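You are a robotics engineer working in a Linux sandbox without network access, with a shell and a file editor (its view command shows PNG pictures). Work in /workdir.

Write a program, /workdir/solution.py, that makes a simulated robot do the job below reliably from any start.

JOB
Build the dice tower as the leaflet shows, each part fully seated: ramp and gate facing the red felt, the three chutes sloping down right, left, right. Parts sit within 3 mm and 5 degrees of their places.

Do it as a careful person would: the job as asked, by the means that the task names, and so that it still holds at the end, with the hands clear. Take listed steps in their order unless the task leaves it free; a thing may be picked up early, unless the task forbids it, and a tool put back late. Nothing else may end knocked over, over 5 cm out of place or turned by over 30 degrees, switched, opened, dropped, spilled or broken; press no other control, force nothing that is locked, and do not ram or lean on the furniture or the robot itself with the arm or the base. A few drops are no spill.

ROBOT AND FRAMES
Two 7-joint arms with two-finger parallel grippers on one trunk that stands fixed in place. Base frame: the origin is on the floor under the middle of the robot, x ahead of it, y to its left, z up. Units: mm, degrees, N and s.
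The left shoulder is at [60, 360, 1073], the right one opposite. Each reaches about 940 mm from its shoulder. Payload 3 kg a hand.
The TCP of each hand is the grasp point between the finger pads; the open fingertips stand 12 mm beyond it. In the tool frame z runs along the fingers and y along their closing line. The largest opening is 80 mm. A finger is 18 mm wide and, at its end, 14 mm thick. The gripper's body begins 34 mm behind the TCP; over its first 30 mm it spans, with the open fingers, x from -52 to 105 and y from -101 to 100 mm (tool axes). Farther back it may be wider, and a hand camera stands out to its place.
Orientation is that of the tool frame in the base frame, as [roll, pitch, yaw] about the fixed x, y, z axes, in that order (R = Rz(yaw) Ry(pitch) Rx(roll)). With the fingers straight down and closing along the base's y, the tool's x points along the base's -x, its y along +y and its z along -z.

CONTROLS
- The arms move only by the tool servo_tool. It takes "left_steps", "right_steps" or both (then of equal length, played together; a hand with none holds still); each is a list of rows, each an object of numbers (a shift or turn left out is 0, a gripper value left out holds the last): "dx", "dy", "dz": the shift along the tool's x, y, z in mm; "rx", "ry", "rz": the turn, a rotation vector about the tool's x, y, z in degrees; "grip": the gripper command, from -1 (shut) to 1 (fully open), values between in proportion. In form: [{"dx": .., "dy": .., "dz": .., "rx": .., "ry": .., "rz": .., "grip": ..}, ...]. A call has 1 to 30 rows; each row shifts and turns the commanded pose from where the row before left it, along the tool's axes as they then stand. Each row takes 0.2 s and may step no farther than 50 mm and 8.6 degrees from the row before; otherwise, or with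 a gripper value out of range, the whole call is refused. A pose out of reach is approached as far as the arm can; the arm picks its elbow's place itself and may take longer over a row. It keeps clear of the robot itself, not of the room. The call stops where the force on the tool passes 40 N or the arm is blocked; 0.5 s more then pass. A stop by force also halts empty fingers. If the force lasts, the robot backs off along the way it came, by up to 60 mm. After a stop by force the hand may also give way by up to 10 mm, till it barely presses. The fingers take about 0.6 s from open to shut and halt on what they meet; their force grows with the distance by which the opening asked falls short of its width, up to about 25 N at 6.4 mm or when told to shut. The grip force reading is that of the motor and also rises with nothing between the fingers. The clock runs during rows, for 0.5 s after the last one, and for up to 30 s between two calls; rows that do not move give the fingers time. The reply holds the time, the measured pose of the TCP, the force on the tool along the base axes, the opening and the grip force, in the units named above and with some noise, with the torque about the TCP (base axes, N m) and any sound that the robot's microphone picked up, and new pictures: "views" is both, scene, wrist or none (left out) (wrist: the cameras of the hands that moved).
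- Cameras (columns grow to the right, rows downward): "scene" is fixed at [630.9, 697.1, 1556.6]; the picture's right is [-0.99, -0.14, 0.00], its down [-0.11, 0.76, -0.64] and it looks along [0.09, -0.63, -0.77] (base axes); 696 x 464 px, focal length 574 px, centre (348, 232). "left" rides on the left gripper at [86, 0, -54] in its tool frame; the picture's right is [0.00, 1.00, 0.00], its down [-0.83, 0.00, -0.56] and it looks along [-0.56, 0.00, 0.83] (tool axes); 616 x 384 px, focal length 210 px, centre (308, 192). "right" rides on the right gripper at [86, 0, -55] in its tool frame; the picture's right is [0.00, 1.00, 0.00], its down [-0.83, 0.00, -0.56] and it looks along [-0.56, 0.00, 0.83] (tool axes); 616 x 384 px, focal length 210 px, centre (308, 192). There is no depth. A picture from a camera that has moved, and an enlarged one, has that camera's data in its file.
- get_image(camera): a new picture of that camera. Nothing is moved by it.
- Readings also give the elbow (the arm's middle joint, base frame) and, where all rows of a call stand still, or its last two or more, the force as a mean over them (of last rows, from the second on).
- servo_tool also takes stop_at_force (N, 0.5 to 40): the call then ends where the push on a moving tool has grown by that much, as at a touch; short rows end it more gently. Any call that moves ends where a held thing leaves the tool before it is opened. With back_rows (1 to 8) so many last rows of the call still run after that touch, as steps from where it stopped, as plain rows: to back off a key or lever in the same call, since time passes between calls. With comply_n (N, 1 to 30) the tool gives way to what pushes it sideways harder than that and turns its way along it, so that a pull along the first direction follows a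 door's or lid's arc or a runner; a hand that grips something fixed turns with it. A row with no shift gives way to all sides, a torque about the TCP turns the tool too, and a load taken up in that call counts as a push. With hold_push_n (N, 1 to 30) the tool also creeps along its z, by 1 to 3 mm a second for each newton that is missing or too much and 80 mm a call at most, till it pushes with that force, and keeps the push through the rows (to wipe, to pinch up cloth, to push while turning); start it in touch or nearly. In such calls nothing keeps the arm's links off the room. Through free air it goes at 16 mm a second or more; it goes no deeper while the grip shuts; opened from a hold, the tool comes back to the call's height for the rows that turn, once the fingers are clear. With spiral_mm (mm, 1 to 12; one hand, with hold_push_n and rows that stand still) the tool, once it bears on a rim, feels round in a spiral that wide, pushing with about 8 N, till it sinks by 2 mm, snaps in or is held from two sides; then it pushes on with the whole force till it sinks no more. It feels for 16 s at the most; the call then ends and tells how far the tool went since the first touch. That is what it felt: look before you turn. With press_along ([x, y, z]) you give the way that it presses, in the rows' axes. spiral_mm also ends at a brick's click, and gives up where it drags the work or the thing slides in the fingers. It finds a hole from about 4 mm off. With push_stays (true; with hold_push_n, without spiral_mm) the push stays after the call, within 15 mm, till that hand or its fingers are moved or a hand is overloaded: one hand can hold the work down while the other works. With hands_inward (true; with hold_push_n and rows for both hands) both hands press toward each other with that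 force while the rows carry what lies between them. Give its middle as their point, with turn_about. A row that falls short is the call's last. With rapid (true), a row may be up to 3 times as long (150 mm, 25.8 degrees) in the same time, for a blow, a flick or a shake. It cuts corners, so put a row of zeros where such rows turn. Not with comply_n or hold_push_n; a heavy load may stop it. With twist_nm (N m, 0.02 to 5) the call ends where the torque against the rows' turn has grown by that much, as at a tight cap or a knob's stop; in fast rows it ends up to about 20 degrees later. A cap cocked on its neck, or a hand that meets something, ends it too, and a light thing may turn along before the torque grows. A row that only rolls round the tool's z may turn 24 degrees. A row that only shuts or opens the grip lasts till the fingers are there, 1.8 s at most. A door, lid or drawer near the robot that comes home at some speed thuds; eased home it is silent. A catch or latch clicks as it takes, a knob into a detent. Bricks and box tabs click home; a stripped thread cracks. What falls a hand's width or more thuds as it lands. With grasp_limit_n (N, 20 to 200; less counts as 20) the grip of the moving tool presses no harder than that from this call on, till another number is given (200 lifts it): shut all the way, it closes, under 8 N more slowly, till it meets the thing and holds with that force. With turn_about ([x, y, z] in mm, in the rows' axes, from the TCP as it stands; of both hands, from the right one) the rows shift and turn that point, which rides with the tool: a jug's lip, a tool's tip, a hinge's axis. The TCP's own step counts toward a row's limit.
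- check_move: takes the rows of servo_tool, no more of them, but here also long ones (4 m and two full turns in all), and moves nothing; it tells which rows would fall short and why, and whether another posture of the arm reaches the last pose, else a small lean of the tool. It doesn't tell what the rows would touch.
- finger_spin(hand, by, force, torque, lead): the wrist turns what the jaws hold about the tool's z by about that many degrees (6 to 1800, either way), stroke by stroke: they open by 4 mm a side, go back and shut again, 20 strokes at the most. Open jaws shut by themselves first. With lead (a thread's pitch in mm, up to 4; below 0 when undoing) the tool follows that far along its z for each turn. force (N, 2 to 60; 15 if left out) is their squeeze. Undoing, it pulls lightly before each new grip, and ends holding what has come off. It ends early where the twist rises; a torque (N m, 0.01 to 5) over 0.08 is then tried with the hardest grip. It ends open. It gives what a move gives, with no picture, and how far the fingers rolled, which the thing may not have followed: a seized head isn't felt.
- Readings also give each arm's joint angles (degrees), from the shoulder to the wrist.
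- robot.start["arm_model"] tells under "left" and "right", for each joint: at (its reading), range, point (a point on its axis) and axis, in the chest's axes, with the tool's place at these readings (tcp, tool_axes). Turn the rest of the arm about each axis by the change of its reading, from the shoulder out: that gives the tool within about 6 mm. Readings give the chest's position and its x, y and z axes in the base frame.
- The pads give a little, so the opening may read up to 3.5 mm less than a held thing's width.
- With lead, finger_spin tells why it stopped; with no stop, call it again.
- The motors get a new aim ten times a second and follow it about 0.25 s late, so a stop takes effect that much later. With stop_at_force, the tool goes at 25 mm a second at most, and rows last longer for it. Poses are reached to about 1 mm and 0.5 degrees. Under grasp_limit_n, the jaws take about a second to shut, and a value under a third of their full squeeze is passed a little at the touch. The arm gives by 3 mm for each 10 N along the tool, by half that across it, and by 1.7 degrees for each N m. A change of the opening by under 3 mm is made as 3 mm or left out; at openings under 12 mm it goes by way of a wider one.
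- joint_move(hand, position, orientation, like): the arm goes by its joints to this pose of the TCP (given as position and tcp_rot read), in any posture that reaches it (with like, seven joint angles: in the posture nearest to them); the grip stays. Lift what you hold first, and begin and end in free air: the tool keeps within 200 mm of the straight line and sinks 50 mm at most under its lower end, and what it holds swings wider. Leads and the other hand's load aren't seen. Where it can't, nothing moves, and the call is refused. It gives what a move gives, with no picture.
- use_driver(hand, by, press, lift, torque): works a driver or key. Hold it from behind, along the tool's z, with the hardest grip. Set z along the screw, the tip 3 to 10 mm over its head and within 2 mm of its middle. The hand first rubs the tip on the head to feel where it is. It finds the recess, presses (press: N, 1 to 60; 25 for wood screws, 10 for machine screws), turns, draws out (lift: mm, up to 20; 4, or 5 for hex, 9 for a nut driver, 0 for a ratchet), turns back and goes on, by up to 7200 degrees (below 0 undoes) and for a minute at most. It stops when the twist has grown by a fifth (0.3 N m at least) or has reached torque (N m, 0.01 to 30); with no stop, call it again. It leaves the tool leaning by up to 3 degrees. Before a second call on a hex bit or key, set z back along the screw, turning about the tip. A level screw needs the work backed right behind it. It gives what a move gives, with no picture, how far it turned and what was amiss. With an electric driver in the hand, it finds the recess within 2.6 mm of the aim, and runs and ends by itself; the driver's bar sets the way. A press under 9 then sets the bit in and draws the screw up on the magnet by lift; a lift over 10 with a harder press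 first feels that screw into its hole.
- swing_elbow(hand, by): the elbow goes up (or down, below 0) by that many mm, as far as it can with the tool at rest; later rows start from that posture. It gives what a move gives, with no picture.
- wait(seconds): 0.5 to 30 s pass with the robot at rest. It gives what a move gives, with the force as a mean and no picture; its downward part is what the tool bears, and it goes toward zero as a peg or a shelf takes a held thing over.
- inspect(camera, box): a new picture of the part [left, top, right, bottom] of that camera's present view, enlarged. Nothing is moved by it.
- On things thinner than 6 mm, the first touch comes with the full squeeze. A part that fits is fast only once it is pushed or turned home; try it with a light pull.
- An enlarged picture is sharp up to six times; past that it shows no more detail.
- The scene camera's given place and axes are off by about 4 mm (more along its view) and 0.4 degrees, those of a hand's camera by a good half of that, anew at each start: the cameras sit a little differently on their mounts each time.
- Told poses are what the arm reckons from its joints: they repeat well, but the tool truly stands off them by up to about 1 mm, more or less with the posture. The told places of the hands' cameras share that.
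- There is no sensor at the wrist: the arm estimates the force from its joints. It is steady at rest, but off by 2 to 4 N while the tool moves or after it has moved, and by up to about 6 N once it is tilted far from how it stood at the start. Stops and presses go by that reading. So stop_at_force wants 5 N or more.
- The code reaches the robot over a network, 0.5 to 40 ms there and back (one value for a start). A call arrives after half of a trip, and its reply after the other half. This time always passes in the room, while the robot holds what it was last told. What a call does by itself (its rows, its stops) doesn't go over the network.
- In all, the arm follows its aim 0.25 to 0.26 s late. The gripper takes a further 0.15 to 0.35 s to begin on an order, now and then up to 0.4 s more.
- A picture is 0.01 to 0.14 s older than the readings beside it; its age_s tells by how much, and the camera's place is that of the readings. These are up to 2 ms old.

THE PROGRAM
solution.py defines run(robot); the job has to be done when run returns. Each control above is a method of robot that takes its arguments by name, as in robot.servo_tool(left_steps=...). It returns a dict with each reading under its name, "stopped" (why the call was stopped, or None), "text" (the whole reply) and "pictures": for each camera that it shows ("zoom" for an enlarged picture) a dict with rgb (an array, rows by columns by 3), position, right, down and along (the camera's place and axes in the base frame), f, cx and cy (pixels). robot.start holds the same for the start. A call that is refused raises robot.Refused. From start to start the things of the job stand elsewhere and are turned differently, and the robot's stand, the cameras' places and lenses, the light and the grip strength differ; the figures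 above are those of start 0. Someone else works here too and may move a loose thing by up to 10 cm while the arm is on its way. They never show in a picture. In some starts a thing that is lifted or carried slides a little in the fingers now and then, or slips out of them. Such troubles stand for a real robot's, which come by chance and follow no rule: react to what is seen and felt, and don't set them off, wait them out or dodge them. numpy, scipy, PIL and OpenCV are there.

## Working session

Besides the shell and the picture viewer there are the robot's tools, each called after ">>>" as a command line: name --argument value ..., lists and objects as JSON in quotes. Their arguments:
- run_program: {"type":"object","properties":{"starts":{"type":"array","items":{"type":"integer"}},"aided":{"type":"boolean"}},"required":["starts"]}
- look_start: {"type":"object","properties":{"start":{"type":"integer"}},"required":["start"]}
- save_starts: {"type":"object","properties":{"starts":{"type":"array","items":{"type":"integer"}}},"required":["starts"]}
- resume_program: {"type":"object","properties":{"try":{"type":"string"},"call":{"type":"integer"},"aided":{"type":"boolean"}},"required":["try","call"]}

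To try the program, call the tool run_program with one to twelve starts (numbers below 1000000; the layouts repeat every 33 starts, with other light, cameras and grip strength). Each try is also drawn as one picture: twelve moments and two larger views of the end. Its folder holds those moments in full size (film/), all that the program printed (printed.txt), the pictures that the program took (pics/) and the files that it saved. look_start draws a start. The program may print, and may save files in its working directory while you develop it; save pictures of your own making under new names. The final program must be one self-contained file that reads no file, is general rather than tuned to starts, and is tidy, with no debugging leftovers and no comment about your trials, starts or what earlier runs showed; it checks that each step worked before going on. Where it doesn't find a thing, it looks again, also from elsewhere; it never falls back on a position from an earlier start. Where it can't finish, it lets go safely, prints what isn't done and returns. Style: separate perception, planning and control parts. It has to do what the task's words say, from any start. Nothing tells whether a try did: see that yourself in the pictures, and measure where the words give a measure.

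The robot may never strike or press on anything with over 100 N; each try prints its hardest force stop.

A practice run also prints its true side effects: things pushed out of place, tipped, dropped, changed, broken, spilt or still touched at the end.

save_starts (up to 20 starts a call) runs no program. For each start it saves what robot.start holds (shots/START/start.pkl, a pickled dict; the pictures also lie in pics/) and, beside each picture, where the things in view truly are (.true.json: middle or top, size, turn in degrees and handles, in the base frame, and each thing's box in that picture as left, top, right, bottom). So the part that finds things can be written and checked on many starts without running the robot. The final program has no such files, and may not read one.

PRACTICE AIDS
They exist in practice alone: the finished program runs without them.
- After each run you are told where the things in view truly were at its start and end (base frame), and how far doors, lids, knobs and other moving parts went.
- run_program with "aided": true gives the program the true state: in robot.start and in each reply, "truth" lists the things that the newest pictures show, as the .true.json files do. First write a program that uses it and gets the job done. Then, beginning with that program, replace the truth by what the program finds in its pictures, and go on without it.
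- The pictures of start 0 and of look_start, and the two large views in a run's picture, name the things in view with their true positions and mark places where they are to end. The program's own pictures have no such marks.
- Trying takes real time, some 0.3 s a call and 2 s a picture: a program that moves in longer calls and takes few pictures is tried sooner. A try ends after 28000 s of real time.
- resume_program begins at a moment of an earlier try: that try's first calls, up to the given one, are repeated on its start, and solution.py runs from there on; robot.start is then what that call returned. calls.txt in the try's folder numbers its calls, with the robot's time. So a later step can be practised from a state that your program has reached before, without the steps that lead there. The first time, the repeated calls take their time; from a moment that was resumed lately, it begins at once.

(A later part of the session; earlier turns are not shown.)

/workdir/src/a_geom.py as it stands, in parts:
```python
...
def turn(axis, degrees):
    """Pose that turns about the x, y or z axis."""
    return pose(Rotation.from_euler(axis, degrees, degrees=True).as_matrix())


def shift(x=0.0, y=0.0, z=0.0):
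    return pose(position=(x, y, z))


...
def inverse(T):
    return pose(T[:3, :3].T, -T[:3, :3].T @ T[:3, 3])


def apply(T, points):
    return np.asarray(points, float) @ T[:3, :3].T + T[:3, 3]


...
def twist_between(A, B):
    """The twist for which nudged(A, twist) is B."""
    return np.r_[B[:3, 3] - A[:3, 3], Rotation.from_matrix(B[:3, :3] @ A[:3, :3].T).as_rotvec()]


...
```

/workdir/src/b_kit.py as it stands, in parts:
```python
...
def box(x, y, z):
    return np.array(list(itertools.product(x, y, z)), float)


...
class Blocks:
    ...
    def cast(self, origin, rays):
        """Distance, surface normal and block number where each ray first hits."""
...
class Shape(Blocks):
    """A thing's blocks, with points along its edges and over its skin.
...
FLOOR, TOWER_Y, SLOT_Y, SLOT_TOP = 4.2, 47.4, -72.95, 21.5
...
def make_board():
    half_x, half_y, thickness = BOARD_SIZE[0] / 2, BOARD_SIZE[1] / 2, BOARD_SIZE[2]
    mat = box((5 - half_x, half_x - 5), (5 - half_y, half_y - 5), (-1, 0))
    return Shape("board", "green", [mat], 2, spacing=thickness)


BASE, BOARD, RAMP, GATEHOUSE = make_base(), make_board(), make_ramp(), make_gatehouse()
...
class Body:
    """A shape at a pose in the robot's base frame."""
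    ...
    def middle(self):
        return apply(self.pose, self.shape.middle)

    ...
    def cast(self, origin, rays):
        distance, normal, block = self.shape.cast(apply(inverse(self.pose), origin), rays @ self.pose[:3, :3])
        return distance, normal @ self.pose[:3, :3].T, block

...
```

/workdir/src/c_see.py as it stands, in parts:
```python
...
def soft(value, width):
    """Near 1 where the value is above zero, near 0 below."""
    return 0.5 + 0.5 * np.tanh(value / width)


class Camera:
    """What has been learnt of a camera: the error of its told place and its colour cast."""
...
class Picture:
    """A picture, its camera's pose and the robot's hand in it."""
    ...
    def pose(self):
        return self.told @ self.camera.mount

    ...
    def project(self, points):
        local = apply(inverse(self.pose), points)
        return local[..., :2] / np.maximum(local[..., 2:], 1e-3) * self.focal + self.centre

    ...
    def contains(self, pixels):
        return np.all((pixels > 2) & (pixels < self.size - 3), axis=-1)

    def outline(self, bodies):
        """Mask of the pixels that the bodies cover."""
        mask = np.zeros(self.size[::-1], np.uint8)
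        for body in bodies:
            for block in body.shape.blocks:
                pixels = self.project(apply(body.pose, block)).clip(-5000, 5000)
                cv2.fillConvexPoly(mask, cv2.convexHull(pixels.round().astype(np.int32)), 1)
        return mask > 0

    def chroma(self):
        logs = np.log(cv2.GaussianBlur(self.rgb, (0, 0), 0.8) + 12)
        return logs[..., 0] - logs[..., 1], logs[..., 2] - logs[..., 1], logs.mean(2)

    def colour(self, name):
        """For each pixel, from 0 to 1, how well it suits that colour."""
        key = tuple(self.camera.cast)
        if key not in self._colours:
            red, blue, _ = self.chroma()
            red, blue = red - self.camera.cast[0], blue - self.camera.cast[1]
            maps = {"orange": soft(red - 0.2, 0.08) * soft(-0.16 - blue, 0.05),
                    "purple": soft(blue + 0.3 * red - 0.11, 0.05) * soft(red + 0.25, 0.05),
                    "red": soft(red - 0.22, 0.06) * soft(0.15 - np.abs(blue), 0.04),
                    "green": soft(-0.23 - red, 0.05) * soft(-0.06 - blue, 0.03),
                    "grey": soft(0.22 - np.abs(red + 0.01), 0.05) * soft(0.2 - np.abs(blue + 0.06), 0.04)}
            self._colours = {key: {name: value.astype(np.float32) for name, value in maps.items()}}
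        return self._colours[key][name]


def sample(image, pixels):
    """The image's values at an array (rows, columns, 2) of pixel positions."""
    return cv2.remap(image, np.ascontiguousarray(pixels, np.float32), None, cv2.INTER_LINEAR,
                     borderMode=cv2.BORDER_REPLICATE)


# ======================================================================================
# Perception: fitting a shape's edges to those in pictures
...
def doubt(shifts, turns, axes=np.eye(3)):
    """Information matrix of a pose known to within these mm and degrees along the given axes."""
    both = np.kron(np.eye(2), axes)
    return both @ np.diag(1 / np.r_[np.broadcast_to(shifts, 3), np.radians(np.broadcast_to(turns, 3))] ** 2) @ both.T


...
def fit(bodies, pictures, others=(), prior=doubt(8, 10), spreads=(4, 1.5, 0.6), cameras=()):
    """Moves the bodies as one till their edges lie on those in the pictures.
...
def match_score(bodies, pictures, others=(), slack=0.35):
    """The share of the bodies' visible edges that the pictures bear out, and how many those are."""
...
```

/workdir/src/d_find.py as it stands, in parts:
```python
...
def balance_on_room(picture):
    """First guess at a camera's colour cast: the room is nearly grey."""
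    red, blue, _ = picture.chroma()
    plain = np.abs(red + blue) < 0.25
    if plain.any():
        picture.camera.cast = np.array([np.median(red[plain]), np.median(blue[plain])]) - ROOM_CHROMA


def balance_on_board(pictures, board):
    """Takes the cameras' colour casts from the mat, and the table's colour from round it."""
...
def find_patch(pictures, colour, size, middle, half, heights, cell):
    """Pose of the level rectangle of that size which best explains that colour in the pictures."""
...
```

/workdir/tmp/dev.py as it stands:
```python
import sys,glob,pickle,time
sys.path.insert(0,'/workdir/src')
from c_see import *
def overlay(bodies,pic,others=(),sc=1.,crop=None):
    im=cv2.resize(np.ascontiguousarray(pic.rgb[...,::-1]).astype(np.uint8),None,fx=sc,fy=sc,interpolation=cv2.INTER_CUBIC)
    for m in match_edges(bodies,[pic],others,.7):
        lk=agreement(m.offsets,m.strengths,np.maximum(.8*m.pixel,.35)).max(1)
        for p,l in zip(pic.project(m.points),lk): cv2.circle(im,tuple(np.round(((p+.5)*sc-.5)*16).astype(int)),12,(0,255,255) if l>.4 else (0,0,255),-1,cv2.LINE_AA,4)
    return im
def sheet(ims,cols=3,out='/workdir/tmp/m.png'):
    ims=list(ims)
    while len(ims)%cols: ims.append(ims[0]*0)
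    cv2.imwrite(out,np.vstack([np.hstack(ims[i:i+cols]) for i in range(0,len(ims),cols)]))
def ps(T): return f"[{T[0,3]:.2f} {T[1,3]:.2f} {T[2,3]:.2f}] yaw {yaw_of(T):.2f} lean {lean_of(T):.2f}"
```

```bash
cd /workdir; sed -i 's/^ROOM_CHROMA = .*/ROOM_CHROMA = np.array([0.03, -0.06])/' src/c_see.py
cat >> tmp/dev.py <<'E'
def load(i):
    d=pickle.load(open(sorted(glob.glob(f'/workdir/runs/*_start{i}/survey.pkl'))[-1],'rb'))
    cams={c:Camera() for c in ('left','right','scene')}
    d['P0']=[Picture(d['start']['pictures'][c],cams[c]) for c in cams]
    d['wide']=[Picture(p,cams[p['hand']],p['tool'],80) for p in d['pics'] if p['tag']=='wide']
    d['zoom']=[Picture(p,cams[p['hand']],p['tool'],80) for p in d['pics'] if p['tag']=='base']
    d['cams']=cams
    return d
E
cat > tmp/t3.py <<'E'
from dev import *
from d_find import *
for i in map(int,sys.argv[1:]):
    d=load(i); W,Z=d['wide'],d['zoom']; T={t['name']:t for t in d['truth']}
    for p in d['P0']: balance_on_room(p)
    board=Body(BOARD,find_patch(d['P0'],'green',BOARD.size[:2],(750,0),(450,700),range(600,900,15),12))
    balance_on_board(W,board); t=time.time()
    board.pose=find_patch(W,'green',BOARD.size[:2],board.middle[:2],350,board.middle[2]+np.arange(-30,31,5),6)
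    print(ps(board.pose),time.time()-t)
    print(fit([board],W,prior=doubt(10,(1,1,4)),spreads=(10,5,2.5)),ps(board.pose),T['dice tower work board']['centre'])
    balance_on_board(W,board)
    print([(c.cast.round(3),(c.table-c.cast).round(3)) for c in d['cams'].values()][:2])
    felt=find_patch(W,'red',np.array([58,81.7]),board.middle[:2],330,[board.pose[2,3]+FLOOR],4)
    print(ps(felt),time.time()-t)
    c=[]
    for yaw in (0,180):
        b=Body(BASE,felt@turn('z',yaw)@shift(0,23.55,-FLOOR))
        s=fit([b],W,prior=doubt((8,8,3),(1,1,8)),spreads=(6,3,1.5)); c.append((s,b)); print(round(s,2),ps(b.pose))
    b=max(c,key=lambda x:x[0])[1]
    s=fit([b],W+Z,prior=doubt(8,(.3,.3,8)),spreads=(5,3,1.5,.6,.6),cameras=[d['cams']['left'],d['cams']['right']])
    print(s,ps(b.pose),T['dice tower base']['centre'],[(c.mount[:3,3].round(1),np.degrees(twist_between(np.eye(4),c.mount)[3:]).round(2)) for c in d['cams'].values()][:2],[round(match_score([b],[p])[0],2) for p in Z])
    print(fit([board],W,[b],prior=doubt(10,(.3,.3,4)),spreads=(4,2,1)),ps(board.pose),time.time()-t)
    pickle.dump((d,board,b),open(f'cal{i}.pkl','wb'))
E
cd tmp; python3 t3.py 0 1 25
```

```text
[748.00 132.00 744.50] yaw 88.00 lean 0.00 1.1496379375457764
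0.41692744267705467 [746.53 128.49 747.69] yaw 88.90 lean 0.65 [749.0, 129.0, 744.0]
[(array([-0.004, -0.002]), array([ 0.038, -0.069])), (array([ 0.023, -0.028]), array([ 0.035, -0.068]))]
[724.53 130.49 751.89] yaw 88.00 lean 0.00 1.4263253211975098
0.3 [699.04 132.77 749.11] yaw 88.79 lean 0.15
0.5 [746.92 131.86 749.34] yaw -91.29 lean 0.30
0.7452831370263269 [746.54 130.37 749.09] yaw -91.32 lean 0.14 [746.0, 129.0, 760.0] [(array([ 1.6, -1.9, -2.8]), array([-0.23, -0.08, -0.05])), (array([-0.4, -1. ,  1.1]), array([0.22, 0.03, 0.05]))] [0.79, 0.74, 0.69, 0.82, 0.76, 0.76, 0.78]
0.6459910476536984 [749.23 129.88 747.03] yaw 88.72 lean 0.18 2.3697073459625244
[832.00 156.00 744.50] yaw 88.00 lean 0.00 1.1355178356170654
0.45586955176808625 [830.36 158.80 746.58] yaw 87.86 lean 0.16 [832.0, 159.0, 744.0]
[(array([ 0.028, -0.031]), array([ 0.036, -0.068])), (array([ 0.011, -0.011]), array([ 0.036, -0.072]))]
[804.37 160.80 750.78] yaw 88.00 lean 0.00 1.4094531536102295
0.29 [782.39 162.15 748.04] yaw 88.28 lean 0.12
0.48 [829.58 160.69 748.02] yaw -91.94 lean 0.13
0.7595848640692127 [829.71 159.37 748.42] yaw -92.34 lean 0.13 [829.0, 159.0, 760.0] [(array([ 1.9,  0.8, -1.4]), array([ 0.08,  0.29, -0.02])), (array([2. , 0.5, 2.2]), array([-0.12, -0.31,  0.28]))] [0.77, 0.76, 0.73, 0.78, 0.79, 0.77, 0.79]
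0.6030447515687536 [831.99 159.21 746.16] yaw 87.63 lean 0.14 2.344463348388672
[766.00 84.00 744.50] yaw 92.00 lean 0.00 1.1475112438201904
0.37948254406429033 [764.15 80.28 745.63] yaw 90.09 lean 0.32 [765.0, 80.0, 744.0]
[(array([-0.046,  0.024]), array([ 0.033, -0.061])), (array([-0.048,  0.02 ]), array([ 0.036, -0.063]))]
[742.15 82.28 749.83] yaw 88.00 lean 0.00 1.4175505638122559
0.27 [714.61 81.57 748.08] yaw 89.95 lean 0.22
0.54 [762.99 81.42 747.86] yaw -89.93 lean 0.28
0.7381632203611413 [762.54 80.46 747.92] yaw -89.75 lean 0.11 [762.0, 80.0, 760.0] [(array([-1.2,  0.9, -0.4]), array([ 0.03,  0.05, -0.03])), (array([ 1.6, -2.1, -1.4]), array([ 0.12, -0.02, -0.36]))] [0.79, 0.78, 0.7, 0.8, 0.73, 0.74, 0.79]
0.6239312092282311 [765.55 80.10 745.70] yaw 90.28 lean 0.31 2.375288963317871
```

```bash
cd /workdir/tmp; cat > t4.py <<'E'
from dev import *
from d_find import *
for i in (0,1,25):
    d,board,b=pickle.load(open(f'cal{i}.pkl','rb'))
    for bx in (5,6,7):
        sh=Shape("board","green",[box((bx-275,275-bx),(bx-160,160-bx),(-.3,0))],2,spacing=9)
        B=Body(sh,board.pose.copy())
        s=fit([B],d['wide'],[b],prior=doubt(10,(.1,.1,4)),spreads=(4,2,1,.6))
        print(i,bx,round(s,2),ps(B.pose),b.pose[2,3].round(1))
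d,board,b=pickle.load(open(f'cal0.pkl','rb'))
ims=[]
for p in [d['wide'][k] for k in (0,4,5)]:
    r,bl,l=p.chroma()
    dist=np.hypot(r-p.camera.table[0],bl-p.camera.table[1])
    t=((r-p.camera.table[0])-(bl-p.camera.table[1]))
    ims+=[p.rgb[...,::-1].astype(np.uint8),np.dstack([p.colour('purple'),p.colour('green')*.5,p.colour('orange')]).__mul__(255).astype(np.uint8),np.dstack([(128+t*1000).clip(0,255)*p.colour('grey')]*3).astype(np.uint8)]
sheet(ims)
E
python3 t4.py
```

```text
0 5 0.65 [749.20 129.96 746.99] yaw 88.71 lean 0.16 749.1
0 6 0.69 [748.96 130.15 748.18] yaw 88.70 lean 0.11 749.1
0 7 0.53 [749.53 131.14 749.19] yaw 88.70 lean 0.16 749.1
1 5 0.6 [832.03 159.09 746.16] yaw 87.62 lean 0.17 748.4
1 6 0.69 [832.02 158.87 747.43] yaw 87.63 lean 0.13 748.4
1 7 0.53 [832.39 158.22 748.52] yaw 87.69 lean 0.17 748.4
25 5 0.63 [765.54 80.09 745.66] yaw 90.27 lean 0.32 747.9
25 6 0.65 [765.11 80.08 746.99] yaw 90.26 lean 0.24 747.9
25 7 0.5 [765.03 81.04 748.03] yaw 90.15 lean 0.26 747.9
```

View /workdir/tmp/m.png

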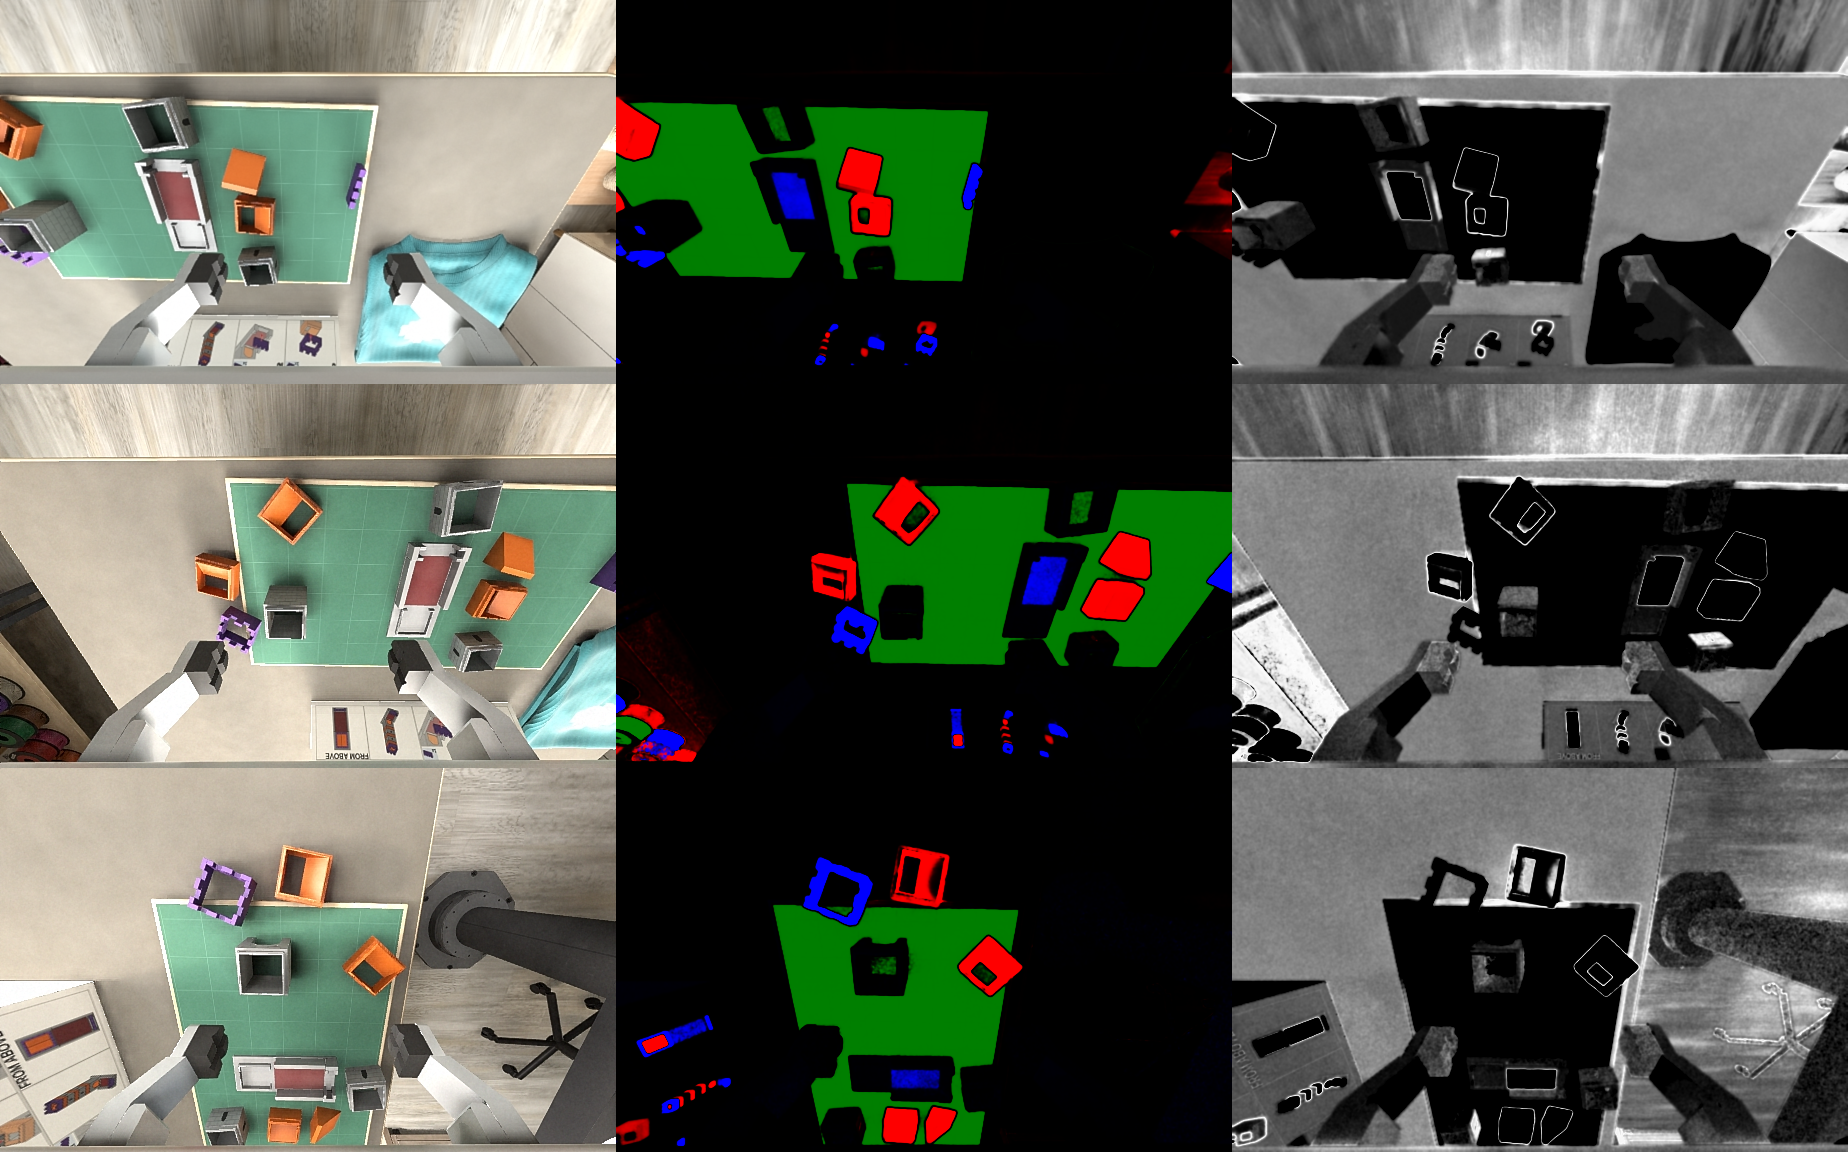

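```bash
cd /workdir; python3 - <<'E'
s=open('/workdir/src/c_see.py').read()
old=s[s.index('    def colour(self, name):'):s.index('def sample(')]
new='''    def colour(self, name):
        """For each pixel, from 0 to 1, how well it suits that colour."""
        key = (*self.camera.cast, *self.camera.table)
        if key not in self._colours:
            red, blue, _ = self.chroma()
            off_table = np.hypot(red - self.camera.table[0], blue - self.camera.table[1])
            red, blue = red - self.camera.cast[0], blue - self.camera.cast[1]
            maps = {"orange": soft(red - 0.2, 0.08) * soft(-0.16 - blue, 0.05),
                    "purple": soft(blue - 0.13, 0.04) * soft(red + 0.25, 0.05),
                    "red": soft(red - 0.22, 0.06) * soft(0.15 - np.abs(blue), 0.04),
                    "green": soft(-0.23 - red, 0.05) * soft(-0.06 - blue, 0.03),
                    "grey": soft(0.22 - np.abs(red + 0.01), 0.05) * soft(0.2 - np.abs(blue + 0.06), 0.04),
                    "table": soft(0.035 - off_table, 0.012)}
            self._colours = {key: {name: value.astype(np.float32) for name, value in maps.items()}}
        return self._colours[key][name]

    def unblocked(self):
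        """Mask of the pixels that the robot's own hand leaves free."""
        return ~self.outline([self.hand]) if self.hand else np.ones(self.size[::-1], bool)


'''
s=s.replace(old,new)
s=s.replace('''            for block in body.shape.blocks:
                pixels = self.project(apply(body.pose, block)).clip(-5000, 5000)
''','''            for block in body.shape.blocks:
                pixels = self.project(apply(body.pose, block)).clip(-20000, 20000)
''')
open('/workdir/src/c_see.py','w').write(s)
s=open('/workdir/src/b_kit.py').read()
s=s.replace("mat = box((5 - half_x, half_x - 5), (5 - half_y, half_y - 5), (-1, 0))","mat = box((6.2 - half_x, half_x - 6.2), (6.2 - half_y, half_y - 6.2), (-0.3, 0))")
open('/workdir/src/b_kit.py','w').write(s)
E
cd tmp; python3 t3.py 0 1 25 >/dev/null; cat > t5.py <<'E'
from dev import *
from d_find import *
ims=[]
for i in map(int,sys.argv[1:]):
    d,board,b=pickle.load(open(f'cal{i}.pkl','rb'))
    t=time.time()
    m=board.pose[:3,3]; cell=4
    ax=[m[0]+np.arange(130,430,cell),m[1]+np.arange(-360,360,cell),m[2]+np.arange(10,300,cell)]
    G=np.stack(np.meshgrid(*ax,indexing='ij'),-1); sh=G.shape[:3]; G2=G.reshape(sh[0],-1,3)
    S=np.zeros(G2.shape[:2],np.float32); Q=S.copy(); N=S.copy()
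    for p in d['wide']:
        g=p.tone.mean(2); f=cv2.GaussianBlur(g,(0,0),1.2)-cv2.GaussianBlur(g,(0,0),5)
        f=np.tanh(f/.06); free=cv2.erode(p.unblocked().astype(np.uint8),np.ones((11,11))).astype(np.float32)
        px=p.project(G2); ok=p.contains(px)*sample(free,px); v=sample(f,px)*ok
        S+=v;Q+=v*v;N+=ok
    C=((S*S-Q)/np.maximum(N*(N-1),6)).reshape(sh)
    top=np.argsort(-C.ravel())[:6000]; pts=G.reshape(-1,3)[top]-m; w=C.ravel()[top]
    best=(0,)
    for yaw in np.arange(-30,31,1.5):
        for lean in np.arange(0,41,2):
            n=(turn('z',yaw)@turn('y',lean))[:3,0]
            h=np.bincount(((pts@n+200)/3).astype(int),w); h=np.convolve(h,[.5,1,.5],'same')
            if h.max()>best[0]: best=(h.max(),yaw,lean,h.argmax()*3+1.5-200,n)
    print(i,best[:4],w.sum(),time.time()-t)
    n=best[4]; inl=np.abs(pts@n-best[3])<4
    F=shift(*m+n*best[3])@turn('z',best[1])@turn('y',best[2])
    L=apply(inverse(F),pts[inl]+m); print(np.percentile(L[:,1],[0,1,3,50,97,99,100]).round(),np.percentile(L[:,2],[0,1,50,99,100]).round(),'foot',best[3]/n[0])
    g=np.stack(np.meshgrid([0],np.arange(300,-300,-1.),np.arange(400,0,-1.),indexing='ij'),-1)[0].transpose(1,0,2); g=apply(F,g)
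    A=0;Nn=0
    for p in d['wide']:
        px=p.project(g); ok=(p.contains(px)*sample(p.unblocked().astype(np.float32),px))[...,None]; A=A+sample(p.rgb,px)*ok; Nn=Nn+ok
    im=(A/np.maximum(Nn,1e-3))[...,::-1].astype(np.uint8).copy()
    for q in L: cv2.circle(im,(int(300-q[1]),int(400-q[2])),1,(0,255,255),-1)
    ims.append(im)
sheet(ims)
E
python3 t5.py 0 1 25
```

```text
0 (np.float64(630.3322502821684), np.float64(0.0), np.int64(36), np.float64(212.5)) 4371.036 0.6678521633148193
[-136. -132. -132.   -4.  228.  308.  312.] [164. 164. 187. 233. 244.] foot 262.66444521870534
1 (np.float64(907.6567022204399), np.float64(-4.5), np.int64(30), np.float64(182.5)) 4628.777 0.5606439113616943
[-127. -122. -119.    3.  230.  237.  347.] [115. 115. 148. 205. 215.] foot 211.38447604786657
25 (np.float64(890.1815208494663), np.float64(-4.5), np.int64(32), np.float64(167.5)) 4727.965 0.5404560565948486
[-126. -116. -112.   16.  238.  275.  327.] [114. 115. 151. 214. 233.] foot 198.12313005285216
```

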